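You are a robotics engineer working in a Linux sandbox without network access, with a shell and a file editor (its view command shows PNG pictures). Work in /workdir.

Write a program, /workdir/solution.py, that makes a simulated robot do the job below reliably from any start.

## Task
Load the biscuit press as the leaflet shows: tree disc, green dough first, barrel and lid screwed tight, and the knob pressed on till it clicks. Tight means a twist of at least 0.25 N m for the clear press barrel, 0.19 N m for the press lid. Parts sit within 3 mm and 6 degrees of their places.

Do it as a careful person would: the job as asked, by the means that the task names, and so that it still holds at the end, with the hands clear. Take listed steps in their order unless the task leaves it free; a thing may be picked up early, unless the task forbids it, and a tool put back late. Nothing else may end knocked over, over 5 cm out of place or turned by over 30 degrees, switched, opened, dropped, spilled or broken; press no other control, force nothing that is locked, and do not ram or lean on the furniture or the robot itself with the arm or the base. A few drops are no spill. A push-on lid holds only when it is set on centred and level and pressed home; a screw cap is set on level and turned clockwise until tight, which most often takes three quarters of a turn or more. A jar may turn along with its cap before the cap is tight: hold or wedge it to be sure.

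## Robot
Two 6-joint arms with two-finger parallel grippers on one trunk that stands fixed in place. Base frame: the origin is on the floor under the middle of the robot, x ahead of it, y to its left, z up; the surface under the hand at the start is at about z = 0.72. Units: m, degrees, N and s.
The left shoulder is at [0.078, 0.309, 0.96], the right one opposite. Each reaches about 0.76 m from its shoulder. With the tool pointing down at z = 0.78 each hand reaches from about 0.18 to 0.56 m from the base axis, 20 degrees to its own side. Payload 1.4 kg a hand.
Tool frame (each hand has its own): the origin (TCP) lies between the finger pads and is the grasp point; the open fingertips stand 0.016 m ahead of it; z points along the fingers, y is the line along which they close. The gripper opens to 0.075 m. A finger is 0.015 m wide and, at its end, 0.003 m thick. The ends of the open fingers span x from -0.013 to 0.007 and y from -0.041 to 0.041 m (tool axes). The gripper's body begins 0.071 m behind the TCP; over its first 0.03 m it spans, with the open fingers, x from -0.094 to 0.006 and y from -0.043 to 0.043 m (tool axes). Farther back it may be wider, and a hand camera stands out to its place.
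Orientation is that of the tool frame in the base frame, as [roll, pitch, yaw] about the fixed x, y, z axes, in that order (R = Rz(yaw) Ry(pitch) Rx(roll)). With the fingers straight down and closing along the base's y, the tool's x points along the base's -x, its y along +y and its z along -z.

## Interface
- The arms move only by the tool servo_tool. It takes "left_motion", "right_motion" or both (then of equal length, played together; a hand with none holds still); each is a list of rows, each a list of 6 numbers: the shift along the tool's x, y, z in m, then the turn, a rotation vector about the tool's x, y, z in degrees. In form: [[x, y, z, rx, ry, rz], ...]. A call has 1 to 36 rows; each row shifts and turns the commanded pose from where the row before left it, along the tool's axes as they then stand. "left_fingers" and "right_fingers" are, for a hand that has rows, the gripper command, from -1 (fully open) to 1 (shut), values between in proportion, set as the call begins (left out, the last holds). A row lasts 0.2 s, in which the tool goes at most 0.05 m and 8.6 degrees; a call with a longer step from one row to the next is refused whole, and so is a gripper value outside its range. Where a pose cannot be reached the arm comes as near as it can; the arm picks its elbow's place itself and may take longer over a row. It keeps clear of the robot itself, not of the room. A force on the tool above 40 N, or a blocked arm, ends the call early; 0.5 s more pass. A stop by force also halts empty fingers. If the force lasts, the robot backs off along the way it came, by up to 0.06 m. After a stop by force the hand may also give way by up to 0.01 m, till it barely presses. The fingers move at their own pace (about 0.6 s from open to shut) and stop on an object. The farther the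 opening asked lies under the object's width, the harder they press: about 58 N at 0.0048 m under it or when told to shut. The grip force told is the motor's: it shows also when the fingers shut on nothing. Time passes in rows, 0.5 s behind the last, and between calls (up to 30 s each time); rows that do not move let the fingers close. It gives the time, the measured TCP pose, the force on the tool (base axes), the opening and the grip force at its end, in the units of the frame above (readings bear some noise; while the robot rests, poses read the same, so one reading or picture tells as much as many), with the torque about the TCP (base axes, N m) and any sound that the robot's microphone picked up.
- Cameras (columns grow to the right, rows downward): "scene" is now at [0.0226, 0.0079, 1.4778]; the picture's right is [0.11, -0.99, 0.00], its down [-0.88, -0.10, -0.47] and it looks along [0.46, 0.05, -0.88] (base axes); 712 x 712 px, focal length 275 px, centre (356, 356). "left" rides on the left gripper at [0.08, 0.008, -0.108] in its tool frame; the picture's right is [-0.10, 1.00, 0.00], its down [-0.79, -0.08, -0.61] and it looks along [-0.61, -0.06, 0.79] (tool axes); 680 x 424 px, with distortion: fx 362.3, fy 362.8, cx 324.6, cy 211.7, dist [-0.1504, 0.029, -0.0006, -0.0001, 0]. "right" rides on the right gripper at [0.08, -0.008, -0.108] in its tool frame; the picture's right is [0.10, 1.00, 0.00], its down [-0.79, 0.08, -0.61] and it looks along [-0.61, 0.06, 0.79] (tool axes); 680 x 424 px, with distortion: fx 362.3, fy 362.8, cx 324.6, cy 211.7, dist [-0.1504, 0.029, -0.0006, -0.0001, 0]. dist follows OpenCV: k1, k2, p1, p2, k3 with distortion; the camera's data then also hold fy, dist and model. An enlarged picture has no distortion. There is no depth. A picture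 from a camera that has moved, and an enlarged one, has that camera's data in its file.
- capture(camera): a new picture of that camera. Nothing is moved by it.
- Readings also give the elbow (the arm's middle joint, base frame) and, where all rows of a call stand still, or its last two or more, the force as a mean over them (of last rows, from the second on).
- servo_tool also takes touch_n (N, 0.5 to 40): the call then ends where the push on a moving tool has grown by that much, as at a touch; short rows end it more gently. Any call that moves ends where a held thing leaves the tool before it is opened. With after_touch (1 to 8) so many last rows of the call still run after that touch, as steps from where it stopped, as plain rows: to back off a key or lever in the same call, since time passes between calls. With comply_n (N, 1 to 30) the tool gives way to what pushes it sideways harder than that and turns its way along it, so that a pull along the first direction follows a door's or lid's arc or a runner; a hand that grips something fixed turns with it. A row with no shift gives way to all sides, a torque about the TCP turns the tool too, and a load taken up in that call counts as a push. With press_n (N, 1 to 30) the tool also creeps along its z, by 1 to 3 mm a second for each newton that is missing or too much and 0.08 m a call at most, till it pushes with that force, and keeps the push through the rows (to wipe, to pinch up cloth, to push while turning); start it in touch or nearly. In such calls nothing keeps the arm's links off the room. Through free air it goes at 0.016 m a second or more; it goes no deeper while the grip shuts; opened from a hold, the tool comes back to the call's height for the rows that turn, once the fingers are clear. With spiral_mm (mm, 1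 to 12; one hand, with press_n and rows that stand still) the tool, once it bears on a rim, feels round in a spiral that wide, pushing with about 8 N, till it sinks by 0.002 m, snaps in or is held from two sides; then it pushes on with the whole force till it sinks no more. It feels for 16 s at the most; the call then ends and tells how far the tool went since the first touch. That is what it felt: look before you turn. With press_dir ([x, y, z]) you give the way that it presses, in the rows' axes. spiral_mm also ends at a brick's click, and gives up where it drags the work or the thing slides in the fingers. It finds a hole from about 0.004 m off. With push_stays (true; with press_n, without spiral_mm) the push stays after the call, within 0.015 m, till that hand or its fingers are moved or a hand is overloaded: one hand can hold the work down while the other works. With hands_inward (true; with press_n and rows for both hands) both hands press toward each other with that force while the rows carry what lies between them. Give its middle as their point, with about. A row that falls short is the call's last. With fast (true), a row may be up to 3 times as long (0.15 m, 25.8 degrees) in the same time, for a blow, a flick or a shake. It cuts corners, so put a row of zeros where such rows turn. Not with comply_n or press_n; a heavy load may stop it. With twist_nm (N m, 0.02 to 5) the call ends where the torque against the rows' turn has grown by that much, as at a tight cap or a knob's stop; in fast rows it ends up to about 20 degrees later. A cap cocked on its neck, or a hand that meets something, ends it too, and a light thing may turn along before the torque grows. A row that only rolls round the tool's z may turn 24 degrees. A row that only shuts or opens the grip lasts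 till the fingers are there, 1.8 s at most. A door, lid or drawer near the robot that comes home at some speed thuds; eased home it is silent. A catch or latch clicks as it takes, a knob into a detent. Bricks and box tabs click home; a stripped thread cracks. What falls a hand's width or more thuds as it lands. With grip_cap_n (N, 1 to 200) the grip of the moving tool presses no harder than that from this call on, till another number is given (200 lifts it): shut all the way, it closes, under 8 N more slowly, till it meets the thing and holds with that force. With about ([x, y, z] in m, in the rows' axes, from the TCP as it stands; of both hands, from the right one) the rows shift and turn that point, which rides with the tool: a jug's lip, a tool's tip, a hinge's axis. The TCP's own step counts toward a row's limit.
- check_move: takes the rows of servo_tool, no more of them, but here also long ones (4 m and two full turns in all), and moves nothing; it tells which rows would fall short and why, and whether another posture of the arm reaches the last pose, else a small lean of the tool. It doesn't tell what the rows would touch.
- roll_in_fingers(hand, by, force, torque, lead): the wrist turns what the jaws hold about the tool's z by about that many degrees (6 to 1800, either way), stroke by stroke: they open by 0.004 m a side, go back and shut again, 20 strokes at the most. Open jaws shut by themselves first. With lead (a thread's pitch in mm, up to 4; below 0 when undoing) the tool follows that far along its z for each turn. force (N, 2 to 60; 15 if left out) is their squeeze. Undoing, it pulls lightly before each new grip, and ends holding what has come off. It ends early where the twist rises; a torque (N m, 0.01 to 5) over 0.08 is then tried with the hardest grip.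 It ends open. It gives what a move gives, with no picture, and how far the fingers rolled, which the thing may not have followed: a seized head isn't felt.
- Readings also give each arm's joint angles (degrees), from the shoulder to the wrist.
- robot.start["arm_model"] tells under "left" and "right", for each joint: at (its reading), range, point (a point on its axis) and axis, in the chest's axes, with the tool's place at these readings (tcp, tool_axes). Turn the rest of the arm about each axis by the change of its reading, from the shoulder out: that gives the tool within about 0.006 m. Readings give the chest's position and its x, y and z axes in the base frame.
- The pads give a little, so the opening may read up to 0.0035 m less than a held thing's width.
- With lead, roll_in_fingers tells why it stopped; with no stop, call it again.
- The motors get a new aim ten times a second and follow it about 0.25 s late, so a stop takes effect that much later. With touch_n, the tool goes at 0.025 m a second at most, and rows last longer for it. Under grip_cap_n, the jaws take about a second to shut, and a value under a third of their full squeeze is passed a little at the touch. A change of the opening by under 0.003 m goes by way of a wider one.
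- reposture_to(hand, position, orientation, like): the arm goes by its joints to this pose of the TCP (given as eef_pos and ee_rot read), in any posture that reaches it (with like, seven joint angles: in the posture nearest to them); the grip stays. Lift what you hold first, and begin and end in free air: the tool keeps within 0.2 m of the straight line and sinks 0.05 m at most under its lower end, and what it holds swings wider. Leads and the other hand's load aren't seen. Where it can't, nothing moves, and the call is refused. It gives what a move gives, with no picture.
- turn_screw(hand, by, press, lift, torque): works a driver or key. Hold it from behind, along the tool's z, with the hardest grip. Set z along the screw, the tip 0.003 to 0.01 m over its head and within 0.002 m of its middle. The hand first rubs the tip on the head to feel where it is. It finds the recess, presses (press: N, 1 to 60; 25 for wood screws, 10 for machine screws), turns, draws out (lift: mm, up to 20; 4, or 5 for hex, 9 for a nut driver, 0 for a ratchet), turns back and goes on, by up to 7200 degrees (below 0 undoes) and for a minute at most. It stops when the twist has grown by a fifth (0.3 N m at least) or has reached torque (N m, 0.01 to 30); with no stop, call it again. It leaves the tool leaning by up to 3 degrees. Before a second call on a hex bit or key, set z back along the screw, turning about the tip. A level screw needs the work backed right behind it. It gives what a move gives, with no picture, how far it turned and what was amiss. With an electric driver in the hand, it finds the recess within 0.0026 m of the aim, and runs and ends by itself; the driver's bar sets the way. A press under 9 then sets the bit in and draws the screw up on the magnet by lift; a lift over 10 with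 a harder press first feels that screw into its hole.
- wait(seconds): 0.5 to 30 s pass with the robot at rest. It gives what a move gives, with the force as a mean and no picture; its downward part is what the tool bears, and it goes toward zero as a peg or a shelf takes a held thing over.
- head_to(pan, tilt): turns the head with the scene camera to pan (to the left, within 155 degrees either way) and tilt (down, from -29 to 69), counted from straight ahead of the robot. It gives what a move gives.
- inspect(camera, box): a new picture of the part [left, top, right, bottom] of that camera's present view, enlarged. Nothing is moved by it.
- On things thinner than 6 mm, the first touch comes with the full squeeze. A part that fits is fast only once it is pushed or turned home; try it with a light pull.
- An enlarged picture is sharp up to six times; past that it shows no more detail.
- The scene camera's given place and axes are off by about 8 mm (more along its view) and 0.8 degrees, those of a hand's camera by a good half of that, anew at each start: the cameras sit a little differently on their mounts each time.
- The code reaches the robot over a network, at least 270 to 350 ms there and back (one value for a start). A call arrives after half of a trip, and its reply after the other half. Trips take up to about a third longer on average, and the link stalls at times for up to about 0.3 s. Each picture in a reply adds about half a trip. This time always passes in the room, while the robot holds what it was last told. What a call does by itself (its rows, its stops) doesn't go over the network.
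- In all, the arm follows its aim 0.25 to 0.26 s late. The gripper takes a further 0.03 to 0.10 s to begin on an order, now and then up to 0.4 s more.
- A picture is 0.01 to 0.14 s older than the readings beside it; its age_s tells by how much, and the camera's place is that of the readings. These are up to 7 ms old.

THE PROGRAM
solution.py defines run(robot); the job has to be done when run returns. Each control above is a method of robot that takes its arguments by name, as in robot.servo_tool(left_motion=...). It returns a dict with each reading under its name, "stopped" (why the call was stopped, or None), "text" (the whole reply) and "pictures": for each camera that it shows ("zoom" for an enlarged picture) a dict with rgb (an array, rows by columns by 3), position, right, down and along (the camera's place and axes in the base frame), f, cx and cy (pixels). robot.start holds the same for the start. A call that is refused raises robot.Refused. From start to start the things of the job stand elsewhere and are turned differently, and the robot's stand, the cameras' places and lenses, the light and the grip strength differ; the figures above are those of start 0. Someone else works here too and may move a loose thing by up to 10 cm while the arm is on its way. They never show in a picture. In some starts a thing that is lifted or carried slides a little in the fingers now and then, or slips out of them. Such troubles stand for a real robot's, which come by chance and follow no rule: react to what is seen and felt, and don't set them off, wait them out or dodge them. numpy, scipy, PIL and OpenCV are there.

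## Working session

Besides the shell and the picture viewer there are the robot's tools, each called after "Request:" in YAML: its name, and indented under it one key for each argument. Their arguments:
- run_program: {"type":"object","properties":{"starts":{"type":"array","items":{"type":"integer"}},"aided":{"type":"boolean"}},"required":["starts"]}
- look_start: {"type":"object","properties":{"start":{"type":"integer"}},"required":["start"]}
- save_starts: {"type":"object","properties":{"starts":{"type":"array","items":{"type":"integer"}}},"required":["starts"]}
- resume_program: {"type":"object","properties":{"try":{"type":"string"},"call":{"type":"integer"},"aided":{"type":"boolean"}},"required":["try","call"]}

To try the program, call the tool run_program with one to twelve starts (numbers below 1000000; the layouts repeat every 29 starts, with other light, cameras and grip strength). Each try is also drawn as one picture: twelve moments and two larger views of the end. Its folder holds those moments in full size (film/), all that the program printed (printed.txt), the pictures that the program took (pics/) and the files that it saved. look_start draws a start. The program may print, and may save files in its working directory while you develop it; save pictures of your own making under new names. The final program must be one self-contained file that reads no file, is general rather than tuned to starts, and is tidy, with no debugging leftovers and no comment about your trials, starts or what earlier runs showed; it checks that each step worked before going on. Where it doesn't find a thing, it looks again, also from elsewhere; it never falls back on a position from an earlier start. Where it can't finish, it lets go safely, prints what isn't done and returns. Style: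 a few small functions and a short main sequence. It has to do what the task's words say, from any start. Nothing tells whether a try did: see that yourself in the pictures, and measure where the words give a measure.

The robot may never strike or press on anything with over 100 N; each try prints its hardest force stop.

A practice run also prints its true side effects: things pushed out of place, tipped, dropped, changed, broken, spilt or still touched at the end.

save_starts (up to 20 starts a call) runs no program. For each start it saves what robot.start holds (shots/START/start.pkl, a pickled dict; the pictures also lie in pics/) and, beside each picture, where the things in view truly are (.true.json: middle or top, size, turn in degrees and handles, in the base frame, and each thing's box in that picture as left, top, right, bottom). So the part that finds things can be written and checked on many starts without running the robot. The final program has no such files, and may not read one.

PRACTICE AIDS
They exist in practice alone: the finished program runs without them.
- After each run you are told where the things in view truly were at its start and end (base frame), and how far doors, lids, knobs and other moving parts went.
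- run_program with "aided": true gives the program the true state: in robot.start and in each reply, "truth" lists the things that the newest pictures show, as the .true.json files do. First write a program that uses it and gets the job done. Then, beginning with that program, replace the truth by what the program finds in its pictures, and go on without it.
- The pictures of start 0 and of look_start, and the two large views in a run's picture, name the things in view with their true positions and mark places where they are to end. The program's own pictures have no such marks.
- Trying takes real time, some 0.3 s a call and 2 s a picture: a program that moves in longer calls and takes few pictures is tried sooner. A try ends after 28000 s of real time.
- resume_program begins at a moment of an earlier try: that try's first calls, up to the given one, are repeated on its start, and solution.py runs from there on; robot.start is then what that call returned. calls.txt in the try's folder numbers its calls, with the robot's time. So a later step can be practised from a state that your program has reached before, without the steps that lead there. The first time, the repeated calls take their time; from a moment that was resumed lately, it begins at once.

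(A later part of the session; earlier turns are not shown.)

```bash
cd /workdir; cat src/1_geometry.py src/2_shapes.py src/3_vision.py
```

```text
"""Loads the biscuit press: tree disc, barrel, green dough, cream dough, plunger, lid, knob.

All parts are solids of revolution. They are found by fitting their outlines to enlarged pictures: first
from the head, then from the hand, which sees the part it holds and the place it goes to in one picture.
Lengths are in m and angles in degrees; a pose is a pair (position, rotation matrix) in the base frame.
"""
from collections import namedtuple

import cv2
import numpy as np
from scipy.spatial.transform import Rotation

TABLE = 0.72
UP = np.array([0.0, 0.0, 1.0])
MM = 0.001


class Trouble(Exception):
    """A step did not work."""


# ---------------------------------------------------------------- geometry

def norm(v):
    return np.linalg.norm(v, axis=-1)


def unit(v):
    return v / np.maximum(norm(v), 1e-12)[..., None]


def turn(vector):
    return Rotation.from_rotvec(np.array(vector, float), degrees=True).as_matrix()


def turn_of(R):
    return Rotation.from_matrix(R).as_rotvec(degrees=True)


def angle(a, b):
    return np.degrees(np.arctan2(norm(np.cross(a, b)), a @ b))


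def swing(a, b):
    """The smallest rotation that takes direction a to direction b."""
    return turn(unit(np.cross(a, b) + [1e-12, 0, 0]) * angle(a, b))


def flat(v):
    return v * [1, 1, 0]


def heading(v):
    return np.degrees(np.arctan2(v[1], v[0]))


def facing(yaw, lean=0.0):
    """The tool pointing down with its jaws level, then leaning so that it points toward yaw."""
    return turn([0, 0, yaw]) @ turn([0, 180 - lean, 0])


def chain(outer, inner):
    return outer[0] + outer[1] @ inner[0], outer[1] @ inner[1]


def camera_pose(picture):
    axes = np.array([picture["right"], picture["down"], picture["along"]]).T
    return np.array(picture["position"]), Rotation.from_matrix(axes).as_matrix()


def between(start, end, step, degrees=8.0):
    """Evenly spaced poses after start, up to end."""
    shift, twist = end[0] - start[0], turn_of(start[1].T @ end[1])
    n = int(np.ceil(max(norm(shift) / step, norm(twist) / degrees, 1)))
    return [(start[0] + shift * k / n, start[1] @ turn(twist * k / n)) for k in range(1, n + 1)]


def grid(spans, steps):
    axes = [np.arange(-int(span / step), int(span / step) + 1) * step for span, step in zip(spans, steps)]
    return np.stack(np.meshgrid(*axes), -1).reshape(-1, len(axes))


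# ---------------------------------------------------------------- the parts

OUTLINE, CREASE, RING = range(3)
RED, GREEN, CREAM = (0, 16, 0.42, 1), (120, 45, 0.22, 1), (41, 13, 0.2, 0.68)   # hue, its spread, saturation
YELLOW, PINK = (46, 14, 0.55, 1), (338, 22, 0.2, 0.62)


class Shape:
    """A solid of revolution: its half section as (radius, height) in mm, its sharp corners and printed rings."""

    def __init__(self, name, colour, section, creases=(), rings=()):
        self.name, self.colour, self.creases = name, colour, creases
        self.section, self.rings = np.array(section) * MM, np.array(rings) * MM
        self.radius, self.height = self.section.max(0)

    def radius_at(self, height):
        """The greatest radius from that height up."""
        return self.section[self.section[:, 1] >= min(height, self.height - 3 * MM), 0].max()

    def hit(self, eye, points):
        """For each point, the least t at which eye + t (point - eye) meets the surface."""
        (r0, z0), (r1, z1) = self.section.T, np.roll(self.section, -1, 0).T
        d = (points - eye)[..., None]
        across, toward, off = d[:, 0] ** 2 + d[:, 1] ** 2, d[:, 0] * eye[0] + d[:, 1] * eye[1], eye[:2] @ eye[:2]
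        with np.errstate(all="ignore"):
            t = (z0 - eye[2]) / d[:, 2]
            r = np.sqrt(across * t * t + 2 * toward * t + off)
            first = np.where((z0 == z1) & ((r - r0) * (r - r1) <= 0) & (t > 0), t, np.inf)
            slope = (r1 - r0) / (z1 - z0)
            r_eye, r_step = r0 + slope * (eye[2] - z0), slope * d[:, 2]
            a, b, c = across - r_step ** 2, toward - r_eye * r_step, off - r_eye ** 2
            for sign in (-1, 1):
                t = (sign * np.sqrt(b * b - a * c) - b) / a
                z = eye[2] + t * d[:, 2]
                first = np.where(((z - z0) * (z - z1) <= 0) & (t > 0) & (r0 + r1 > 0), np.minimum(first, t), first)
        return first.min(1)

    def lines(self, eye, spacing):
        """Rows of (radius, height, bearing, radial and upward run, corner number): all that may be a contour."""
        near, rows = np.arctan2(eye[1], eye[0]), []
        for i, (r, z) in enumerate([*self.section, *[(self.radius + 0.1 * MM, z) for z in self.rings]]):
            n = int(2 * np.pi * r / spacing)
            rows += [(r, z, near + 2 * np.pi * (k + 0.5) / n, 0, 0, i) for k in range(n)]
        for (r, z), (dr, dz) in zip(self.section, np.roll(self.section, -1, 0) - self.section):
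            graze = (r + dr / dz * (eye[2] - z)) / norm(eye[:2]) if dz and r + dr / 2 else 1
            n = round(np.hypot(dr, dz) / spacing) if abs(graze) < 1 else 0
            rows += [(r + dr * (k + 0.5) / n, z + dz * (k + 0.5) / n, near + side * np.arccos(graze), dr, dz, -1)
                     for side in (-1, 1) for k in range(n)]
        return np.array(rows)

    def contour(self, eye, spacing):
        """The contour seen from eye, in the part's frame: points, outward normals and kinds."""
        r, z, bearing, dr, dz, corner = self.lines(eye, spacing).T
        c, s = np.cos(bearing), np.sin(bearing)
        points = np.c_[r * c, r * s, z]
        along = np.where((corner >= 0)[:, None], np.c_[-s, c, dz], np.c_[dr * c, dr * s, dz])
        normals, distance = unit(np.cross(along, points - eye)), norm(points - eye)
        ahead, behind = self.hit(eye, points + normals * 3e-5), self.hit(eye, points - normals * 3e-5)
        normals[behind > ahead] *= -1
        front, back = (np.minimum(ahead, behind) - 1) * distance, (np.maximum(ahead, behind) - 1) * distance
        crease = np.isin(corner, self.creases) & (back > -0.2 * MM)
        kinds = np.where(corner >= len(self.section), RING, np.where(np.isinf(back), OUTLINE, CREASE))
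        keep = (kinds == RING) | (abs(front) < 2 * MM) & (crease | (back > 4 * MM))
        return points[keep], normals[keep], kinds[keep]

    def hides(self, eye, points):
        return (self.hit(eye, points) < 0.997) & (len(self.rings) == 0)


class Stack:
    """Parts on one axis, given as (shape, height of its underside), seen as one."""

    def __init__(self, parts):
        self.name, self.colour, self.parts = "press", None, parts
        self.radius, self.height = np.max([(shape.radius, z + shape.height) for shape, z in parts], 0)

    def radius_at(self, height):
        return max(shape.radius_at(height - z) for shape, z in self.parts if height < z + shape.height + MM)

    def contour(self, eye, spacing):
        pieces = [(z, *shape.contour(eye - z * UP, spacing)) for shape, z in self.parts if shape in (FOOT, BARREL, LID)]
        points, normals, kinds = (np.concatenate(c) for c in zip(*[(p + z * UP, n, k) for z, p, n, k in pieces]))
        keep = ~self.hides(eye, points + unit(eye - points) * 2 * MM)
        return points[keep], normals[keep], kinds[keep]

    def hides(self, eye, points):
        return np.any([shape.hides(eye - z * UP, points - z * UP) for shape, z in self.parts], 0)


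DISC_SECTION = [(0, 0), (23.5, 0), (23.5, 2.5), (0, 2.5)]
ROLL_SECTION = [(0, 0), (17.5, 0), (18.5, 1), (18.5, 32), (17.9, 33.4), (16.5, 34), (0, 34)]
FOOT = Shape("press foot", RED, [(33, 0), (36, 0), (36, 3), (28.5, 12), (28.5, 26), (25.5, 26), (24.5, 25),
                                 (24.5, 14), (19, 14), (19, 8), (26, 8)], creases=(4, 5))
DISC, STAR, HEART = (Shape(name + " disc", colour, DISC_SECTION)
                     for name, colour in (("tree", GREEN), ("star", YELLOW), ("heart", PINK)))
BARREL = Shape("press barrel", None, [(21, 0), (23, 0), (24, 1.2), (24, 96.8), (23, 98), (21, 98)], creases=(5,),
               rings=range(20, 81, 10))
GREEN_ROLL, CREAM_ROLL = Shape("green dough roll", GREEN, ROLL_SECTION), Shape("cream dough roll", CREAM, ROLL_SECTION)
PLUNGER = Shape("press plunger", None, [(0, 0), (20, 0), (20, 10), (19, 11), (6, 11), (6, 80), (4, 80), (4, 92.8),
                                        (2, 94), (0, 94)], creases=(2,))
LID = Shape("press lid", RED, [(25, 0), (27.75, 0), (27.75, 14.4), (25.6, 16.7), (6.4, 16.7), (6.4, 11.3),
                               (25, 11.3)], creases=(4,))
KNOB = Shape("plunger knob", RED, [(0, 0), (13, 0), (14.3, 11), (19, 13.5), (19, 21), (13.7, 25.2), (0, 25.5)],
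             creases=(4,))


class Body(namedtuple("Body", "shape base axis match", defaults=(UP, 0.0))):
    """A part at a place: the middle of its underside, its axis, and the share of its contour that was seen."""

    def at(self, height):
        return self.base + self.axis * height

    @property
    def middle(self):
        return self.at(self.shape.height / 2)

    def carried(self, pose):
        return self._replace(base=pose[0] + pose[1] @ self.base, axis=pose[1] @ self.axis)

    def seen_from(self, pose):
        return self._replace(base=(self.base - pose[0]) @ pose[1], axis=self.axis @ pose[1])

    def contour(self, eye, spacing):
        R = swing(UP, self.axis)
        points, normals, kinds = self.shape.contour((eye - self.base) @ R, spacing)
        return points @ R.T + self.base, normals @ R.T, kinds

    def hides(self, eye, points):
        R = swing(UP, self.axis)
        return self.shape.hides((eye - self.base) @ R, (points - self.base) @ R)


# ---------------------------------------------------------------- seeing

FINGER_FACES = np.array([(1, 0, 0, 7.7), (0, 0, 1, 16.7), (-1, 0, 0.79, 19.5), (0, -1, 0, 0.5), (0, 1, 0.2, 6.6)])


class View:
    """An enlarged picture and the pose of its camera. `jaws` gives the tool's pose and opening, if it is in view."""

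    def __init__(self, picture, pose, tint, jaws=None):
        self.rgb = picture["rgb"].astype(np.float32) / np.float32(tint)
        self.f, self.centre = picture["f"], np.array([picture["cx"], picture["cy"]]) - 0.5
        self.eye, self.R = pose
        self.size = np.array(self.rgb.shape[1::-1])
        self.jaws, self.maps = jaws, {}

    def pixels(self, points):
        v = (points - self.eye) @ self.R
        return v[..., :2] / np.maximum(v[..., 2:], MM) * self.f + self.centre

    def pitch(self, point):
        """The length that one pixel covers at a point."""
        return max((point - self.eye) @ self.R[:, 2], 0.05) / self.f

    def behind_fingers(self, points):
        (p, R, width), hidden = self.jaws, False
        limits = FINGER_FACES[:, 3] * MM + FINGER_FACES[:, 1] * width / 2
        for faces in (FINGER_FACES[:, :3] @ R.T, FINGER_FACES[:, :3] * [1, -1, 1] @ R.T):
            rate = (points - self.eye) @ faces.T
            t = (limits - faces @ (self.eye - p)) / (rate + 1e-12)
            hidden |= np.where(rate < 0, t, 0).max(1) < np.minimum(np.where(rate >= 0, t, 1).min(1), 1)
        return hidden

    def shows(self, points, others=()):
        uv = self.pixels(points)
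        seen = ((uv > 4) & (uv < self.size - 5)).all(-1)
        if self.jaws:
            seen &= ~self.behind_fingers(points)
        for other in others:
            seen &= ~other.hides(self.eye, points)
        return seen

    def coloured(self, colour):
        if colour not in self.maps:
            hue, spread, least, most = colour
            h, s, v = cv2.split(cv2.cvtColor(cv2.GaussianBlur(self.rgb, (0, 0), 0.8), cv2.COLOR_RGB2HSV))
            self.maps[colour] = np.float32((abs((h - hue + 180) % 360 - 180) < spread) & (s > least) & (s <= most) & (v > 25))
        return self.maps[colour]

    def grain(self, colour, blur):
        """Per pixel, the direction of edges and lines as (cos, sin) of the doubled angle, fading where there are none."""
        if (colour, blur) not in self.maps:
            image = self.coloured(colour) if colour else np.log(self.rgb[..., 1] + 30)
            image = cv2.GaussianBlur(image, (0, 0), 0.7)
            gx, gy = cv2.Sobel(image, -1, 1, 0), cv2.Sobel(image, -1, 0, 1)
            tensor = cv2.GaussianBlur(np.dstack([gx * gx - gy * gy, 2 * gx * gy, gx * gx + gy * gy]), (0, 0), 0.7)
            floor = 2.0 if colour else 3 * np.median(tensor[..., 2]) + 1e-3
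            self.maps[colour, blur] = cv2.GaussianBlur(tensor[..., :2] / (tensor[..., 2:] + floor), (0, 0), blur)
        return self.maps[colour, blur]


def sample(image, uv):
    return cv2.remap(image, uv.astype(np.float32), None, cv2.INTER_LINEAR)


def agreement(view, contour, shifts, colour, blur):
    """How well a contour runs along the picture's edges after each of the shifts, from -1 to 1."""
    points, normals, kinds = contour
    n = unit(view.pixels(points + normals * 1e-4) - view.pixels(points))
    doubled, scores = np.c_[n[:, 0] ** 2 - n[:, 1] ** 2, 2 * n[:, 0] * n[:, 1]], []
    for some in np.array_split(shifts, len(shifts) // 2000 + 1):
        uv = view.pixels(points + some[:, None])
        score = np.einsum("ijk,jk->i", sample(view.grain(colour, blur), uv), doubled) / len(points)
        scores.append(score * sample(view.coloured(colour), uv - n * (2 + 2 * blur)).mean(1) if colour else score)
    return np.concatenate(scores)


def search(view, guess, shifts, step, others=()):
    """The guess, moved by the best of the shifts."""
    points, normals, kinds = guess.contour(view.eye, 4 * MM if guess.shape is BARREL else 2 * MM)
    keep = view.shows(points, others) & ((kinds == OUTLINE) | (guess.shape.colour is None))
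    if keep.sum() < 15:
        return guess._replace(match=0.0)
    blur = max(0.5, round(step / view.pitch(guess.middle)) / 2)
    scores = agreement(view, (points[keep], normals[keep], kinds[keep]), shifts, guess.shape.colour, blur)
    return guess._replace(base=guess.base + shifts[scores.argmax()], match=scores.max())


def edge_offsets(view, uv, n, rings, reach):
    """Along each normal: how many pixels off the clearest edge (or dark line) lies, and how clear it is."""
    steps = np.arange(-np.ceil(reach) - 3, np.ceil(reach) + 3.1, 0.5)
    across = uv[:, None] + steps[:, None] * n[:, None]
    strip = np.mean([sample(view.rgb, across + k * n[:, None, ::-1] * [1, -1]) for k in (-1.5, -0.5, 0.5, 1.5)], 0)
    grey = strip[..., 1] + strip[..., 2]
    line = np.minimum(grey[:, :-10], grey[:, 10:]) / 2 + (grey[:, :-10] + grey[:, 10:]) / 4 - grey[:, 5:-5]
    clear = np.where(rings[:, None], line, norm(strip[:, 7:-3] - strip[:, 3:-7]))
    before, peak, after, steps = clear[:, :-2], clear[:, 1:-1], clear[:, 2:], steps[6:-6]
    peaks = np.maximum(peak, 0) * ((peak >= before) & (peak >= after))
    best = np.arange(len(uv)), np.argmax(np.sqrt(peaks) * np.exp(-0.5 * (steps / reach) ** 2), 1)
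    fine = (before - after)[best] / np.minimum((before + after - 2 * peak)[best], -1e-6)
    return steps[best[1]] + 0.25 * np.clip(fine, -1, 1), peaks[best]


def snap(view, contour, pivot, reach, play, tilted):
    """The small shift and turn about pivot that lay a contour on the picture's edges, and the share that fits.

    play gives how far the result may stray (m, degrees); tilted is the turn already used up."""
    points, normals, kinds = contour
    uv = view.pixels(points)
    n = (view.pixels(points + normals * 1e-4) - uv) / 1e-4
    offsets, clear = edge_offsets(view, uv, unit(n), kinds == RING, reach)
    J = np.c_[normals, np.radians(np.cross(points - pivot, normals))] * norm(n)[:, None]
    prior, x = np.repeat(2 / np.array(play), 3) ** 2, np.zeros(6)
    for scale in np.geomspace(reach, max(reach / 5, 0.4), 8):
        w = clear ** 2 / (clear ** 2 + 50) / (1 + ((offsets - J @ x) / scale) ** 2) ** 2
        x = np.linalg.solve((J.T * w) @ J + np.diag(prior), (J.T * w) @ offsets - prior * np.r_[0, 0, 0, tilted])
    return x[:3], x[3:], np.mean((abs(offsets - J @ x) < np.maximum(0.7, 0.2 * MM * norm(n))) & (clear > 4))


def fit(view, guess, slack=2 * MM, play=(0.02, 10), others=()):
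    """The body near the guess whose contour lies on the picture's edges."""
    body, pitch = guess, view.pitch(guess.middle)
    for reach in np.geomspace(max(slack / pitch, 3), 2, 6):
        contour = body.contour(view.eye, max(3 * pitch, MM))
        keep = view.shows(contour[0], others)
        if keep.sum() < 15:
            return guess._replace(match=0.0)
        tilted = turn_of(swing(guess.axis, body.axis))
        shift, twist, match = snap(view, [c[keep] for c in contour], body.middle, reach, play, tilted)
        axis = turn(twist) @ body.axis
        body = Body(body.shape, body.middle + shift - axis * body.shape.height / 2, axis, match)
    return body


def locate(view, guess, spread, depth, play=(0.02, 10), others=()):
    """Finds a part up to `spread` beside the guess and up to `depth` before or behind it."""
    step = max(spread / 20, 0.6 * MM)
    shifts = grid([spread, spread, depth], [step, step, 4 * MM]) @ swing(UP, guess.middle - view.eye).T
    found = [fit(view, search(view, guess, shifts, step, others), 1.5 * MM + step, play, others)]
    if guess.shape is BARREL:   # its rings also fit one ring higher or lower
        found += [fit(view, found[0]._replace(base=found[0].at(k * 10 * MM)), MM, play, others) for k in (-1, 1)]
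    return max(found, key=lambda body: body.match)



def seek(view, guess, others=()):
    """Finds a part that may be some centimetres and degrees off the guess."""
    found = guess._replace(match=0.0)
    for tilt in sorted(grid([7, 7, 0], [7, 7, 1]), key=norm):
        if found.match < 0.6:
            again = locate(view, guess._replace(axis=turn(tilt) @ guess.axis), 0.045, 0.016, others=others)
            found = max(found, again, key=lambda body: body.match)
    return found
```

```bash
cd /workdir; cat src/4_hand.py src/5_plan.py
```

```text
# ---------------------------------------------------------------- an arm

WIDEST = 0.075
JOINT_RANGES = np.array([(-148, 173), (-88, 118), (30, 165), (-88, 88), (8, 172), (-118, 118)])
FRICTION = np.array([0.3, 0.75, 0.55, 0.4, 0.35, 0.35])  # degrees by which friction lets a joint trail its aim
STIFFNESS = np.radians([80, 80, 80, 10, 10, 10])         # N m per degree
MISREAD = np.array([0.2, 0.2, 0.2, 3.0, 3.0, 3.0])       # degrees by which a joint's reading may be off
FINGER_EDGES = [((7, 2.75, 14.5), (7, 7.5, -12)), ((7, 7.5, -12), (7.2, 14.8, -30)), ((5, 0.26, 16), (-6, 0.26, 16)),
                ((6.5, 0.8, 15.5), (6.5, 1.7, 15.5)), ((-6, 0.26, 16), (-30.5, 0.68, -15))]   # mm, y from the pad


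def forward(sign, q):
    """The tool pose of the left (sign 1) or right arm; the joints' axes; the TCP's way per radian of each."""
    axes = [(0, 0, -sign), (0, 1, 0), (0, 1, 0), (0, 1, 0), (0, 0, sign), (-sign, 0, 0)]
    links = [(0.02, 0, 0), (0, 0, 0.264), (0.245, 0, 0.06), (0.074, 0, 0), (0, 0, 0), (0.1663, 0, -0.044)]
    p, R, hinges = np.array([0.06, 0.3 * sign, 0.96]), np.eye(3), []
    for axis, link, degrees in zip(np.array(axes), links, q - [0, 0, 90, 0, 90, 0]):
        hinges.append((p, R @ axis))
        R = R @ turn(axis * degrees)
        p = p + R @ link
    places, axes = np.array(hinges).transpose(1, 0, 2)
    return (p, R @ turn([0, 90, 0])), axes, np.cross(axes, p - places)


def joints(sign, p, R):
    """The joint angles for one or many tool poses; NaN when out of reach."""
    wrist = p - R @ [0.044, 0, 0.1663] - [0.06, 0.3 * sign, 0.96]
    swivel = np.arctan2(wrist[..., 1], wrist[..., 0])
    local = Rotation.from_rotvec(-swivel[..., None] * UP) * Rotation.from_matrix(R @ turn([0, -90, 0]))
    pitch, yaw, roll = local.as_euler("YZX").T
    x, z = norm(wrist[..., :2]) - 0.02 - 0.074 * np.cos(pitch), wrist[..., 2] + 0.074 * np.sin(pitch)
    upper, lower = 0.264, np.hypot(0.245, 0.06)
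    with np.errstate(invalid="ignore"):
        bend = np.arccos((x * x + z * z - upper ** 2 - lower ** 2) / (2 * upper * lower))
    shoulder = np.arctan2(x, z) - np.arctan2(lower * np.sin(bend), upper + lower * np.cos(bend))
    elbow = bend + np.arctan2(0.06, 0.245)
    return np.degrees([-sign * swivel, shoulder, elbow, pitch - shoulder - elbow + np.pi / 2,
                       sign * yaw + np.pi / 2, -sign * roll]).T


def leeway(q):
    """The degrees left to the nearest joint limit."""
    return np.nan_to_num(np.minimum(q - JOINT_RANGES[:, 0], JOINT_RANGES[:, 1] - q).min(-1), nan=-90)


def fit_fingers(view, width):
    """The camera's pose in the tool frame, from how it sees the fingers, and the share of their edges that fits."""
    ends = np.array(FINGER_EDGES) * MM + [0, width / 2, 0]
    start, end = np.concatenate([ends, ends * [1, -1, 1]]).transpose(1, 0, 2)
    points = np.concatenate([start + (end - start) * share for share in np.linspace(0.05, 0.95, 12)])
    normals = unit(np.cross(np.tile(end - start, (12, 1)), points - view.eye))
    contour = points, normals, np.full(len(points), OUTLINE)
    shifts = grid([0.012, 0.014, 0.024], [MM, MM, 2 * MM]) @ view.R.T
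    view.eye = view.eye - shifts[agreement(view, contour, shifts, None, 2.5).argmax()]
    for reach in (7, 5, 3, 2, 2):
        shift, twist, match = snap(view, contour, view.eye, reach, (0.02, 0.2), np.zeros(3))
        view.eye, view.R = view.eye - shift, turn(-twist) @ view.R
    return (view.eye, view.R), match


class Hand:
    """An arm with its gripper and camera. Its angles are the readings plus offsets that the camera finds."""

    def __init__(self, robot, side):
        self.robot, self.side, self.sign = robot, side, 1 if side == "left" else -1
        self.reply, self.lens = robot.start, robot.capture(camera=side)["pictures"][side]
        self.offsets, self.doubt, self.trail = np.zeros(6), np.diag(MISREAD ** 2), FRICTION
        self.aim, self.held, self.drift = self.angles, None, np.zeros(3)
        (p, R), (eye, axes) = self.reading, camera_pose(self.lens)
        self.mount, self.mount_match, self.tint = ((eye - p) @ R, R.T @ axes), 0.0, (1, 1, 1)

    def read(self, name):
        return np.array(self.reply[f"{self.side}_{name}"])

    @property
    def reading(self):
        return self.read("eef_pos"), Rotation.from_euler("xyz", self.read("ee_rot"), degrees=True).as_matrix()

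    @property
    def angles(self):
        return joints(self.sign, *self.reading) + self.offsets

    @property
    def pose(self):
        return self.pose_at(self.angles)

    @property
    def width(self):
        return float(self.read("gripper_width"))

    @property
    def load(self):
        return self.held.carried(self.pose)

    def pose_at(self, q):
        return forward(self.sign, q)[0]

    def outward(self, point):
        return flat(point - [0.06, 0.3 * self.sign, 0])

    def line(self, start, end, step):
        return [joints(self.sign, *pose) for pose in between(start, end, step)]

    def follow(self, path, width=None):
        """Leads the aim through a list of joint angles."""
        if not np.isfinite(path).all():
            raise Trouble("a pose is out of reach")
        poses = [self.pose_at(self.aim - self.offsets)]
        for q in path:
            poses += between(poses[-1], self.pose_at(q - self.offsets), 0.048, 8.4)
        rows = [np.r_[(b[0] - a[0]) @ a[1], turn_of(a[1].T @ b[1])].round(7).tolist() for a, b in zip(poses, poses[1:])]
        fingers = {} if width is None else {self.side + "_fingers": max(1 - 2 * float(width) / WIDEST, -1.0)}
        for k in range(0, len(rows), 36):
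            motion = {self.side + "_motion": rows[k:k + 36]}
            if len(rows) > 2 and "fall short" in self.robot.check_move(**motion)["text"]:
                raise Trouble("a pose is out of reach")
            self.reply = self.robot.servo_tool(**motion, **fingers)
            if self.reply["stopped"]:
                self.aim = self.angles
                raise Trouble(f"the {self.side} arm was stopped")
            self.aim = joints(self.sign, *poses[:k + 37][-1]) + self.offsets

    def fingers(self, width):
        self.follow([self.aim], width)

    def go(self, pose, step=0.02, lead=0.0, push=0.0):
        """Moves the aim in a line. With push, it ends so that the soft joints bear down with that many N."""
        q = joints(self.sign, *pose)
        if leeway(q) < -4:
            raise Trouble("a pose is out of reach")
        q = q + lead - push * forward(self.sign, q)[2][:, 2] / STIFFNESS
        self.follow(self.line(self.pose_at(self.aim), self.pose_at(q), step))

    def nudge(self, pose, step=0.008, free=True):
        """A move that leads each joint by as much as its friction makes it trail."""
        before, gap = self.angles, self.aim - self.angles
        way = np.clip((joints(self.sign, *pose) - before) / (0.7 * FRICTION), -1, 1)
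        lead = gap + way * np.maximum(self.trail - np.sign(way) * gap, 0)
        self.go(pose, step, np.clip(lead, -1.3 * self.trail, 1.3 * self.trail))
        if free:
            self.learn(np.sign(way) * ((self.angles - before) * way > 0.25))

    def learn(self, way):
        """After a free move in which the joints last turned that way: corrects what is known of aim and friction."""
        gap = np.clip(self.aim - self.angles, -2 * self.trail, 2 * self.trail)
        surplus = way * gap - abs(way) * self.trail
        self.aim = self.angles + gap - 0.25 * way * surplus
        self.trail = np.clip(self.trail + 0.1 * surplus, 0.5 * FRICTION, 2 * FRICTION)

    def settle(self, pose, within, tries, point=(0, 0, 0), step=0.008):
        """Nudges till a point of the tool frame is within so many mm (x, y, z) of where the pose puts it."""
        for _ in range(tries):
            p, R = self.pose
            if norm((pose[0] - p + (pose[1] - R) @ point) / within) < MM and norm(turn_of(R.T @ pose[1])) < 1.5:
                break
            self.nudge(pose, step)

    def zoom(self, points, margin):
        """An enlarged picture of points that are given in the tool frame."""
        v, lens = (points - self.mount[0]) @ self.mount[1], self.lens
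        depth, size = np.maximum(v[:, 2:], 0.05), np.array(lens["rgb"].shape[1::-1])
        xy = np.concatenate([(v[:, :2] + k * margin) / depth for k in (-1, 1)])
        uv = xy * (1 + lens["dist"][0] * np.minimum(norm(xy)[:, None] ** 2, 1)) * lens["f"] + [lens["cx"], lens["cy"]]
        low, high = np.clip([uv.min(0), uv.max(0)], 0, size)
        half = size / 2 * max(*((high - low) / size), 0.17)
        middle = np.clip((low + high) / 2, half, size - half)
        box = [int(x) for x in (*(middle - half), *(middle + half))]
        return self.robot.inspect(camera=self.side, box=box)["pictures"]["zoom"]

    def look(self, bodies, margin):
        (p, R), camera = self.pose, chain(self.pose, self.mount)
        points = np.concatenate([body.contour(camera[0], 8 * MM)[0] for body in bodies])
        return View(self.zoom((points - p) @ R, margin), camera, self.tint, (p, R, self.width))

    def calibrate(self):
        """Finds where the camera truly sits, unless that is known already."""
        if self.mount_match < 0.8:
            view = View(self.zoom(np.zeros((1, 3)), 0.042), self.mount, self.tint)
            self.mount, self.mount_match = max(fit_fingers(view, self.width), (self.mount, self.mount_match),
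                                               key=lambda fitted: fitted[1])

    def own(self, body):
        """A body that the head has seen, where this hand expects it."""
        return body._replace(base=body.base + self.drift)

    def level(self, seen, known, blur):
        """Learns the offsets and the drift from an upright body that the head knows; returns it as now seen.

        blur tells to how many degrees its tilt was measured."""
        pose, axes, _ = forward(self.sign, self.angles)
        H, P = axes[:, :2].T, self.doubt + np.diag((0.08 * MISREAD) ** 2)
        gain = P @ H.T @ np.linalg.inv(H @ P @ H.T + np.eye(2) * blur ** 2)
        change = gain @ turn_of(swing(seen.axis, UP))[:2]
        self.offsets, self.aim, self.doubt = self.offsets + change, self.aim + change, P - gain @ H @ P
        seen = seen.seen_from(pose).carried(self.pose)
        self.drift = seen.base - known.base
        return seen

# ---------------------------------------------------------------- planning

PAD = np.array([0.001, 0.0, 0.012])   # the point between the pads through which a gripped part's axis runs
#                      fingertips' height on the part, its width there, its seat in the press, its height as it enters
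Fit = namedtuple("Fit", "tips width seat mouth")
ROBOT = np.array([(-10, 0, 0.86, 10.16), (0.06, 0.3, 1, 0.05), (0.06, -0.3, 1, 0.05)])   # its base as posts
LEANS = {BARREL: 15, PLUNGER: 30}
FITS = {shape: Fit(*np.array(mm) * MM) for shape, mm in {
    FOOT: (13, 57, 0, 0), DISC: (-4, 47, 14, 26), BARREL: (74, 48, 17, 26), GREEN_ROLL: (15, 37, 16.5, 115),
    CREAM_ROLL: (15, 37, 50.5, 115), PLUNGER: (48, 12, 84.5, 115), LID: (3.5, 55.5, 103.5, 178.5),
    KNOB: (8, 38, 165, 178.5)}.items()}


def opening(shape):
    return min(FITS[shape].width + 0.03, WIDEST)


def hand_hull(width):
    """Balls (x, y, z, radius) in the tool frame that stand for the fingers, gripper, wrist and camera."""
    levels = [(16, -6, 2.5, 0), (3, -16, 4, 1), (-10, -27, 6, 2), (-35, -46, 14, 4), (-64, -70, 26, 6)]
    fingers = [(x, side * (width / MM / 2 + y), z, r) for z, back, y, r in levels
               for x in np.linspace(back, 7, 3) for side in (-1, 1)]
    boxes = [((-44, 0, -85), (45, 45, 12), 10), ((-44, 0, -150), (12, 12, 35), 24), ((88, 0, -120), (9, 16, 9), 19),
             ((35, 0, -135), (25, 1, 1), 15)]
    balls = [np.c_[grid(half, half) + middle, np.full(27, r)] for middle, half, r in boxes]
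    return np.concatenate([fingers, *balls]) * MM


def balls_of(body):
    heights = np.linspace(0, body.shape.height, 2 + int(body.shape.height / 0.025))
    return np.array([(*body.at(z), body.shape.radius_at(z)) for z in heights])


def posts_of(body):
    """Upright cylinders (x, y, top, radius) that cover a body."""
    posts = balls_of(body)
    posts[:, 2] += posts[:, 3] * norm(flat(body.axis))
    posts[:-1, 2] = np.maximum(posts[:-1, 2], posts[1:, 2])
    return posts


def clearance(p, R, hull, posts):
    """For each tool pose: how far the hull stays from the posts, and how far above the table."""
    points = p[:, None] + hull[:, :3] @ R.transpose(0, 2, 1)
    beside = np.hypot(points[..., :1] - posts[:, 0], points[..., 1:2] - posts[:, 1]) - posts[:, 3]
    apart = np.maximum(beside, points[..., 2:] - posts[:, 2]).min(2, initial=1.0)
    return (apart - hull[:, 3]).min(1), (points[..., 2] - hull[:, 3]).min(1) - TABLE


def gripped(shape, lean):
    """A part in the tool frame, gripped with the tool leaning against its axis."""
    axis = UP @ facing(0, lean)
    return Body(shape, PAD - axis * (FITS[shape].tips + 0.0065 * abs(axis[0]) + 0.004 * abs(axis[2])), axis)


def pose_for(held, place, R):
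    """The tool pose nearest to orientation R that brings a held part to a place."""
    R = swing(R @ held.axis, place.axis) @ R
    return place.base - R @ held.base, R


def lookout(hand, p, R, sight):
    """Draws tool positions back till the camera has the point `sight` well in its picture."""
    eye, along = p + R @ hand.mount[0], R @ hand.mount[1][:, 2]
    ahead, steepest = unit(flat(along)), np.minimum(np.arcsin(-along[..., 2]) + np.radians(21), 1.5)
    short = (eye - sight)[..., 2] / np.tan(steepest) - ((sight - eye) * ahead).sum(-1)
    return p - ahead * np.clip(short, 0, 0.16)[..., None]


def approach(hand, held, place, rise, sight, posts, aside=0.0):
    """The best side from which to come down on a place: its score, and the pose from which to look first.

    A part in the hand would hide the sight, so that pose may lie aside."""
    R = turn(np.arange(0, 360, 10)[:, None] * place.axis) @ swing(held.axis, place.axis)
    p = place.base - R @ held.base
    first = lookout(hand, p + UP * (rise + 0.015), R, sight) + R[..., 1] * aside
    stops = [p, p + UP * rise / 2, p + UP * rise, (p + UP * rise + first) / 2, first]
    q = np.array([joints(hand.sign, stop + hand.drift, R) for stop in stops])
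    score, free, bent = np.full(len(R), -np.inf), leeway(q).min(0), q[..., 2].min(0)
    ok, hull = (free > 2) & (bent > 40), hand_hull(opening(held.shape))
    if ok.any():
        apart, above = np.min([clearance(stop[ok], R[ok], hull, posts) for stop in stops], 0)
        for stop in stops[3:] if aside else []:
            apart = np.minimum(apart, clearance(stop[ok], R[ok], balls_of(held), posts)[0])
        room = np.minimum(apart, 6 * above) / MM
        ease = np.minimum(free, 20) + np.minimum(bent, 60) - abs(q[0, :, 5]) / 10 - abs(q[0, :, 4] - 90) / 5
        score[ok] = np.where(room < 6, room - 30, np.minimum(room, 12) + (np.minimum(room, 30) + ease[ok]) / 4)
    return score.max(), (first[score.argmax()] + hand.drift, R[score.argmax()])


def delivery(hand, held, place, posts):
    """The approach for a part that is held."""
    return max((approach(hand, held, place, 0.015, np.r_[place.base[:2], TABLE], posts, aside) for aside in (-0.06, 0.06)),
               key=lambda option: option[0])


def raised(hand, pose, height):
    """Joint angles for the pose lifted to at least that height, and drawn in as far as the reach asks."""
    p = np.r_[pose[0][:2], max(pose[0][2], height)]
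    for back in np.arange(0, 0.3, 0.01):
        q = joints(hand.sign, p - unit(hand.outward(p)) * back, pose[1])
        if leeway(q) > 1:
            return q
    raise Trouble("no way leads there")


def travel(hand, pose, posts, width=None):
    """Goes up, across and down to a pose, as low as the things on the table allow."""
    hull = np.concatenate([hand_hull(WIDEST)] + ([balls_of(hand.held)] if hand.held else []))
    for height in np.arange(TABLE + 0.05, TABLE + 0.37, 0.02):
        start, end = raised(hand, hand.pose, height), raised(hand, pose, height)
        across = np.linspace(start, end, 2 + int(abs(end - start).max() / (4 if hand.held else 5)))
        p, R = map(np.array, zip(*[hand.pose_at(q) for q in across]))
        apart, above = clearance(p - hand.drift, R, hull, posts)
        if apart.min() > 0.03 and above.min() > 0.03:
            break
    hand.follow([*hand.line(hand.pose, hand.pose_at(start), 0.025), *across], width)
    hand.learn(np.sign(end - start) * (abs(end - start) > 2))
    hand.settle(pose, (8, 8, 8), 1, step=0.02)
```

```bash
cd /workdir; cat src/6_bench.py src/7_job.py; cat dev/dbg0.py dev/dbg1.py; cat mk.sh sm.sh
```

```text
# ---------------------------------------------------------------- the table

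class Bench:
    """The robot, where the loose parts are, and which parts are in the press."""

    def __init__(self, robot):
        self.robot, self.hands = robot, [Hand(robot, side) for side in ("left", "right")]
        self.parts, self.loaded = {}, [FOOT]

    @property
    def press(self):
        return self.parts[FOOT]._replace(shape=Stack([(shape, FITS[shape].seat) for shape in self.loaded]))

    def posts(self, *without):
        bodies = [self.press if shape is FOOT else body for shape, body in self.parts.items() if shape not in without]
        return np.concatenate([ROBOT] + [posts_of(body) for body in bodies])

    def park(self, hand):
        pose = np.array([0.3, 0.5 * hand.sign, 0.98]), facing(40 * hand.sign)
        if norm(hand.pose[0] - pose[0]) > 0.04:
            travel(hand, pose, self.posts())
        if hand.width > WIDEST - 2 * MM:
            hand.calibrate()

    def free_spot(self, shape, hands):
        """A place for a part, with room around it and in easy reach of those hands."""
        spots = grid([0.08, 0.4, 0], [0.01, 0.01, 1]) + [0.4, 0, TABLE]
        posts = self.posts(shape)
        room = (norm(spots[:, None, :2] - posts[:, :2]) - posts[:, 3]).min(1)
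        far = abs(np.array([norm(hand.outward(spots)) for hand in hands]) - 0.35)
        way = norm(spots - self.parts[shape].base)
        return spots[np.argmax(np.minimum(room, 0.08) + np.minimum(room, 0.13) / 3 - np.maximum(far.max(0), 0.04) / 3 - np.maximum(far.min(0), 0.06) * 2 - way / 50)]

# ---------------------------------------------------------------- handling a part

def expect(body, least=0.4):
    if body.match < least:
        raise Trouble(f"the {body.shape.name} is not seen where it should be")
    return body


def on_axis(press, shape, height):
    return Body(shape, press.at(height), press.axis)


def offset(part, press):
    """How far a part's underside is from the press's axis, and how high up the press."""
    height = (part.base - press.base) @ press.axis
    return norm(part.base - press.at(height)), height


def rise(shape):
    return shape.height - FITS[shape].tips + 0.018


Grip = namedtuple("Grip", "score hand held pose")


def best_grip(bench, hands, goal, leans):
    """The hand, grip and first viewpoint that suit both the part's place and its goal."""
    part, options = bench.parts[goal.shape], []
    posts, around = bench.posts(part.shape), bench.posts(part.shape, FOOT if goal.base[2] > TABLE + 0.02 else None)
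    for hand in hands:
        for lean in leans:
            held = gripped(part.shape, lean)
            pick, pose = approach(hand, held, part, rise(part.shape), part.base, posts)
            put = delivery(hand, held, goal, around)[0] if pick > -np.inf else pick
            options.append(Grip(min(pick, put) + (pick + put) / 4 - abs(lean - 15) / 8, hand, held, pose))
    return max(options, key=lambda grip: grip.score)


def check_load(hand, view, others=()):
    """Measures anew how the part sits in the fingers."""
    hand.held = expect(locate(view, hand.load, 0.008, 0.004, others=others)).seen_from(hand.pose)


def fetch(bench, grip, goal, leans):
    """Picks a part up."""
    shape, hand, known = goal.shape, grip.hand, bench.parts[goal.shape]
    travel(hand, grip.pose, bench.posts(), opening(shape))
    part = expect(seek(hand.look([hand.own(known)], 0.04), hand.own(known)))
    if angle(part.axis, UP) < 10:
        part = hand.level(part, known, 1.0)
    bench.parts[shape] = part._replace(base=part.base - hand.drift)
    grip = best_grip(bench, [hand], goal, leans)
    if grip.score < 0:
        raise Trouble(f"there is no room to grip the {shape.name}")
    p, R = pose_for(grip.held, part, grip.pose[1])
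    travel(hand, (p + UP * rise(shape), R), bench.posts(shape))
    part = expect(locate(hand.look([part], 0.012), part, 0.009, 0.004))
    p, R = pose_for(grip.held, part, R)
    hand.settle((p + UP * rise(shape), R), (6, 6, 20), 2, PAD)
    hand.settle((p, R), (2.5, 2.5, 1.5), 6, PAD)
    hand.fingers(0)
    if abs(hand.width + 0.002 - FITS[shape].width) > 0.004:
        raise Trouble(f"the fingers missed the {shape.name}")
    part = part.seen_from(hand.pose)
    hand.held = Body(shape, part.base * [1, 0, 1], unit(part.axis * [1, 0, 1]))
    del bench.parts[shape]


def let_go(hand):
    hand.go(hand.pose)
    hand.fingers(WIDEST)
    hand.held = None


def move(bench, shape, hands):
    """Stands a part on a free spot in easy reach of those hands."""
    goal = Body(shape, bench.free_spot(shape, hands))
    grip = best_grip(bench, hands, goal, range(-30, 66, 5))
    if grip.score < 0:
        raise Trouble(f"there is no room to grip the {shape.name}")
    hand = grip.hand
    fetch(bench, grip, goal, range(-30, 66, 5))
    p, R = pose_for(hand.held, hand.own(goal), delivery(hand, hand.held, goal, bench.posts())[1][1])
    travel(hand, (p + UP * 0.025, R), bench.posts())
    check_load(hand, hand.look([hand.load], 0.01))
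    p, R = pose_for(hand.held, hand.own(goal), R)
    hand.nudge((p - UP * 0.005, R), free=False)
    bench.parts[shape] = goal
    let_go(hand)


def come_to_press(bench, hand):
    """Goes to where the hand sees the whole press, and returns the press as that hand sees it."""
    press, shape = bench.press, hand.held.shape
    pose = delivery(hand, hand.held, on_axis(press, shape, FITS[shape].mouth), bench.posts(FOOT))[1]
    travel(hand, pose, bench.posts())
    view = hand.look([hand.own(press), hand.load], 0.02)
    check_load(hand, view)
    foot = expect(seek(view, hand.own(bench.parts[FOOT]), [hand.load]))
    return hand.level(fit(view, foot._replace(shape=press.shape), others=[hand.load]), press, 0.4), pose[1]


def sight(hand, press):
    """Measures the held part and the press in one picture; returns the press."""
    view = hand.look([press, hand.load], 0.008)
    check_load(hand, view, [press])
    return expect(locate(view, press, 0.007, 0, others=[hand.load]), 0.3)


def hover(hand, press, R, height, play):
    """Holds the part at that height and no farther than play from the axis."""
    for _ in range(8):
        pose = pose_for(hand.held, on_axis(press, hand.held.shape, height), R)
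        hand.settle(pose, (0.8 * play / MM, 0.8 * play / MM, 2.5), 8, hand.held.base)
        press = sight(hand, press)
        if offset(hand.load, press)[0] < play:
            break
    return press


def pass_rim(hand, press, R, rim, play, depth):
    """Lowers the part past a rim by depth, and tries again whenever it lands on the rim."""
    for _ in range(10):
        press = hover(hand, press, R, rim + 0.004, play)
        hand.nudge(pose_for(hand.held, on_axis(press, hand.held.shape, rim - depth - 0.003), R), 0.004, free=False)
        press = sight(hand, press)
        if offset(hand.load, press)[1] < rim - depth / 2:
            return press
        hand.nudge((hand.pose[0] + UP * 0.006, hand.pose[1]))
        press = sight(hand, press)
    raise Trouble(f"the {hand.held.shape.name} does not go in")


RIMS = {DISC: [], BARREL: [(26, 1.3, 4)], GREEN_ROLL: [(115, 1.8, 8)], CREAM_ROLL: [(115, 1.8, 8)],
        PLUNGER: [(115, 1.0, 8)], LID: [(167, 1.8, 6), (153, 1.0, 8), (115, 1.5, 4)], KNOB: [(178.5, 1.2, 4)]}


def put_in(bench, hand):
    shape = hand.held.shape
    press, R = come_to_press(bench, hand)
    hand.nudge(pose_for(hand.held, on_axis(press, shape, FITS[shape].mouth + 0.018), R), 0.015)
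    press = sight(hand, press)
    for rim in RIMS[shape]:
        press = pass_rim(hand, press, R, *np.array(rim) * MM)
    if shape is DISC:
        tips = (hand_hull(0)[:6, :3] - hand.held.base) @ hand.held.axis
        press = hover(hand, press, R, FITS[DISC].mouth + 0.005 - tips.min(), MM)
    if shape is PLUNGER:
        hand.nudge(pose_for(hand.held, on_axis(press, shape, FITS[shape].seat + 0.002), R), free=False)
    if shape is KNOB:
        pose = hand.pose
        for push in (10, 20, 30):
            hand.go((pose[0] - UP * 0.008, pose[1]), 0.01, push=push)
            if "click" in hand.reply["text"]:
                break
    let_go(hand)
    return seated(hand, press, shape)


def seated(hand, press, shape):
    press = press._replace(shape=Stack([part for part in press.shape.parts if part[0] is not shape]))
    part = on_axis(press, shape, FITS[shape].seat)
    view = hand.look([press, part], 0.01)
    press = locate(view, press, 0.008, 0, others=[part])
    part = locate(view, on_axis(press, shape, FITS[shape].seat), 0.008, 0.004, others=[press])
    return press, part


def tighten(bench, shape):
    """Screws the part down from above, bearing on it so that the foot stands still till the thread is tight."""
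    hand, other = sorted(bench.hands, key=lambda hand: norm(hand.outward(bench.press.base)))
    bench.park(other)
    held, press, felt = gripped(shape, 0), hand.own(bench.press), []
    yaw = heading(hand.outward(press.base))
    travel(hand, pose_for(held, on_axis(press, shape, FITS[shape].seat + 0.06), facing(yaw + 90)), bench.posts(), WIDEST)
    press = hand.level(expect(seek(hand.look([press], 0.03), press._replace(shape=FOOT))), bench.press, 0.7)._replace(shape=press.shape)
    for _ in range(7):
        hand.nudge(pose_for(held, on_axis(press, shape, FITS[shape].seat + 0.003), facing(yaw + 90)), 0.015)
        press, part = seated(hand, press, shape)
        hand.settle(pose_for(held, part._replace(axis=press.axis), facing(yaw + 90)), (2, 2, 2), 5)
        hand.fingers(0)
        p, R = hand.pose
        in_hand = press.seen_from(hand.pose)
        for degrees in range(0, 181, 30):
            pose = p, turn(-degrees * UP) @ R
            hand.go(pose, 0.015, push=30)
            felt.append(hand.read("wrist_torque")[2])
            if len(felt) > 1 and min(felt[-2:]) > 0.27:
                break
        hand.go(pose, 0.015)
        press = press._replace(base=np.r_[in_hand.carried(hand.pose).base[:2], press.base[2]])
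        let_go(hand)
        if min(felt[-2:]) > 0.27:
            return seated(hand, press, shape)
        hand.go((p, facing(yaw)))
    raise Trouble(f"the {shape.name} does not get tight")


def run(robot):
    bench = Bench(robot)
    bench.survey()
    move(bench, FOOT, bench.hands)
    for shape in (DISC, BARREL, GREEN_ROLL, CREAM_ROLL, PLUNGER, LID, KNOB):
        load(bench, shape)


def load(bench, shape):
    bench.survey()
    goal, leans = on_axis(bench.press, shape, FITS[shape].mouth), range(0, LEANS.get(shape, 45) + 1, 5)
    grip = best_grip(bench, bench.hands, goal, leans)
    if grip.score < 0:
        move(bench, shape, [min(bench.hands, key=lambda hand: norm(hand.outward(bench.parts[shape].base)))])
        bench.survey()
        grip = best_grip(bench, bench.hands, goal, leans)
    fetch(bench, grip, goal, leans)
    put_in(bench, grip.hand)
    bench.loaded.append(shape)
    if shape in (BARREL, LID):
        tighten(bench, shape)
import re,builtins,pickle,os
np.set_printoptions(precision=4,suppress=True,linewidth=200)
def log(*a):
    with open('log.txt','a') as f: builtins.print(re.sub(r'(?<=\S) +',' ',' '.join(map(str,a))).replace('[ ','[').replace(' ]',']'),file=f)
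SH=dict(foot=FOOT,tree=DISC,star=STAR,heart=HEART,barrel=BARREL,green=GREEN_ROLL,cream=CREAM_ROLL,lid=LID,knob=KNOB,plunger=PLUNGER)
GAP=True
def mm(v): return np.round(np.array(v)*1e3,1)
def rp(L,h): return np.array(L[h+'_eef_pos']),Rotation.from_euler('xyz',L[h+'_ee_rot'],degrees=True).as_matrix()
class Spy:
    def __init__(s,r): s.r=r; s.start=r.start; s.truth={}; s.note(r.start,True); s.last=r.start; s.aim={h:rp(r.start,h) for h in ('left','right')}
    def note(s,rep,quiet=False):
        o=''
        for t in rep.get('truth') or []:
            n=[k for k,v in SH.items() if t['name'].endswith(v.name)]; n=n[0] if n else t['name']
            key=(t['centre'],t.get('yaw'),t.get('tilt'))
            if n in s.truth and s.truth[n]!=key: o+=f" |{n} {[round(x*1e3) for x in key[0]]} y{key[1]} t{key[2]}"
            s.truth[n]=key
        return o
    def true(s,shape):
        n=[k for k,v in SH.items() if v is shape][0]
        return Body(shape,np.array(s.truth[n][0])-UP*shape.height/2)
    def __getattr__(s,name):
        def call(**kw):
            L=getattr(s.r,name)(**kw); n=s.r._n-1; s.n=n; o=s.note(L)
            h=kw.get('hand') or ('left' if 'left_motion' in kw else 'right' if 'right_motion' in kw else None)
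            if name=='check_move':
                if 'short' in L['text'] or n<12: log(f'#{n}',L['text'][:200])
            elif h:
                s.last=L
                for row in kw.get(h+'_motion',[]): s.aim[h]=chain(s.aim[h],(np.array(row[:3]),turn(row[3:])))
                sg=1 if h=='left' else -1; gap=f"gap{mm(s.aim[h][0]-L[h+'_eef_pos'])}{(joints(sg,*s.aim[h])-joints(sg,*rp(L,h))).round(1)}" if GAP else ''
                pickle.dump((n,h,s.aim[h],{k:v for k,v in L.items() if k not in('pictures','text')}),open('replies.pkl','ab'))
                extra=[l for l in L['text'].split('\n') if l and not l.startswith(('left_','right_','left joints','right joints','chest','head pan','time_s'))]
                opt={k:v for k,v in kw.items() if not k.endswith('_motion') and k!='hand'}
                log(f"#{n} t{L['time_s']} {h[0]} {mm(L[h+'_eef_pos'])} {gap} F{np.round(L[h+'_force']).astype(int)} T{L[h+'_wrist_torque']} w{mm(L[h+'_gripper_width'])} g{L[h+'_grasp_force']:.0f}",name if name!='servo_tool' else '',opt or '',*extra,o)
            elif o: log(f'#{n}',name,o)
            return L
        return call
def draw(view,bodies,scale=1):
    im=np.clip(view.rgb,0,255).astype(np.uint8)[...,::-1].copy()
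    if scale!=1: im=cv2.resize(im,None,fx=scale,fy=scale,interpolation=cv2.INTER_CUBIC)
    for b in bodies:
        P,N,K=b.contour(view.eye,max(7*view.pitch(b.middle)/scale,MM)); ok=view.shows(P,[o for o in bodies if o is not b])
        for (u,v),k,o in zip((view.pixels(P)+.5)*scale-.5,K,ok):
            if o: cv2.circle(im,(int(u*16),int(v*16)),12,[(255,255,0),(0,255,255),(255,0,0)][k],-1,cv2.LINE_AA,4)
    return im
def sb(b): return f"{b.shape.name.replace('press ','')} {mm(b.base)} a{turn_of(swing(UP,b.axis))[:2].round(1)} m{b.match:.2f}"
def pk(b): return ([k for k,v in SH.items() if v is b.shape][0],b.base,b.axis,b.match)
def dump(n,view,**kw):
    pickle.dump(dict(png=cv2.imencode('.png',np.clip(view.rgb,0,255).astype(np.uint8))[1],f=view.f,centre=view.centre,pose=(view.eye,view.R),jaws=view.jaws,**kw),open(f'v{n:03}.pkl','wb'))

# ---- debugging wrappers
GAP=False
_depth=[0]
def _wrap(name,show):
    f=globals()[name]
    def g(*a,**k):
        r=f(*a,**k); show(r,*a,**k); return r
    globals()[name]=g
def _enter(name,txt=lambda *a,**k:''):
    f=globals()[name]
    def g(*a,**k):
        log('==',name,txt(*a,**k))
        try: return f(*a,**k)
        except Trouble as t:
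            if not getattr(t,'said',0): log('!! TROUBLE',name,t); t.said=1
            raise
    globals()[name]=g
def pk(b): return ([k for k,v in SH.items() if v is b.shape][0] if not isinstance(b.shape,Stack) else [(pk(Body(s,0))[0],z) for s,z in b.shape.parts],b.base,b.axis,b.match)
def _loc(r,view,guess,spread,depth,**k):
    log(f'   see@{SPY.n}',sb(r),'d',mm(r.base-guess.base))
    view.rec=getattr(view,'rec',[])+[dict(guess=pk(guess),found=pk(r),others=[pk(o) for o in k.get('others',())],args=(spread,depth))]
    dump(SPY.n,view,rec=view.rec)
_wrap('locate',_loc)
def _rel(part,press):
    b=part.seen_from((press.base,swing(UP,press.axis))); return f'{mm(b.base)} tilt {angle(b.axis,UP):.1f}'
_wrap('sight',lambda r,hand,*a:log('   OFF',_rel(hand.load,r)))
_wrap('seated',lambda r,*a:log('   SEAT',r[1].shape.name,_rel(r[1],r[0]),round(r[1].match,2)))
_wrap('best_grip',lambda r,*a:log('   GRIP',r.hand.side[0],round(angle(r.held.axis,-UP)),f's{r.score:.0f}'))
_enter('fetch',lambda b,g,goal,*a:goal.shape.name); _enter('tighten')
_enter('put_in'); _enter('pass_rim',lambda h,p,R,*a:mm(a))
def _survey(self):
    for h in self.hands: self.park(h)
    self.robot.capture(camera='scene')
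    self.parts={s:self.robot.true(s)._replace(base=self.robot.true(s).base+[.006,-.006,0]) for n,s in SH.items() if n in self.robot.truth and (s is FOOT or s not in self.loaded)}
if not hasattr(Bench,'survey'): Bench.survey=_survey
_run=run
def run(robot):
    global SPY
    SPY=Spy(robot)
    try: _run(SPY)
    except Trouble as t: print('TROUBLE',t)
cat src/[1-9]*.py dev/dbg0.py dev/dbg1.py $1 > solution.py
python3 -m py_compile solution.py
for d in runs/$1*; do echo $d; grep -E "^==|GRIP|OFF|SEAT|!!" $d/log.txt | tr '\n' ';' | sed 's/  */ /g; s/== fetch/\n==/g; s/OFF //g; s/ tilt / t/g; s/== pass_rim/RIM/g; s/== put_in;//g'; echo; done
```

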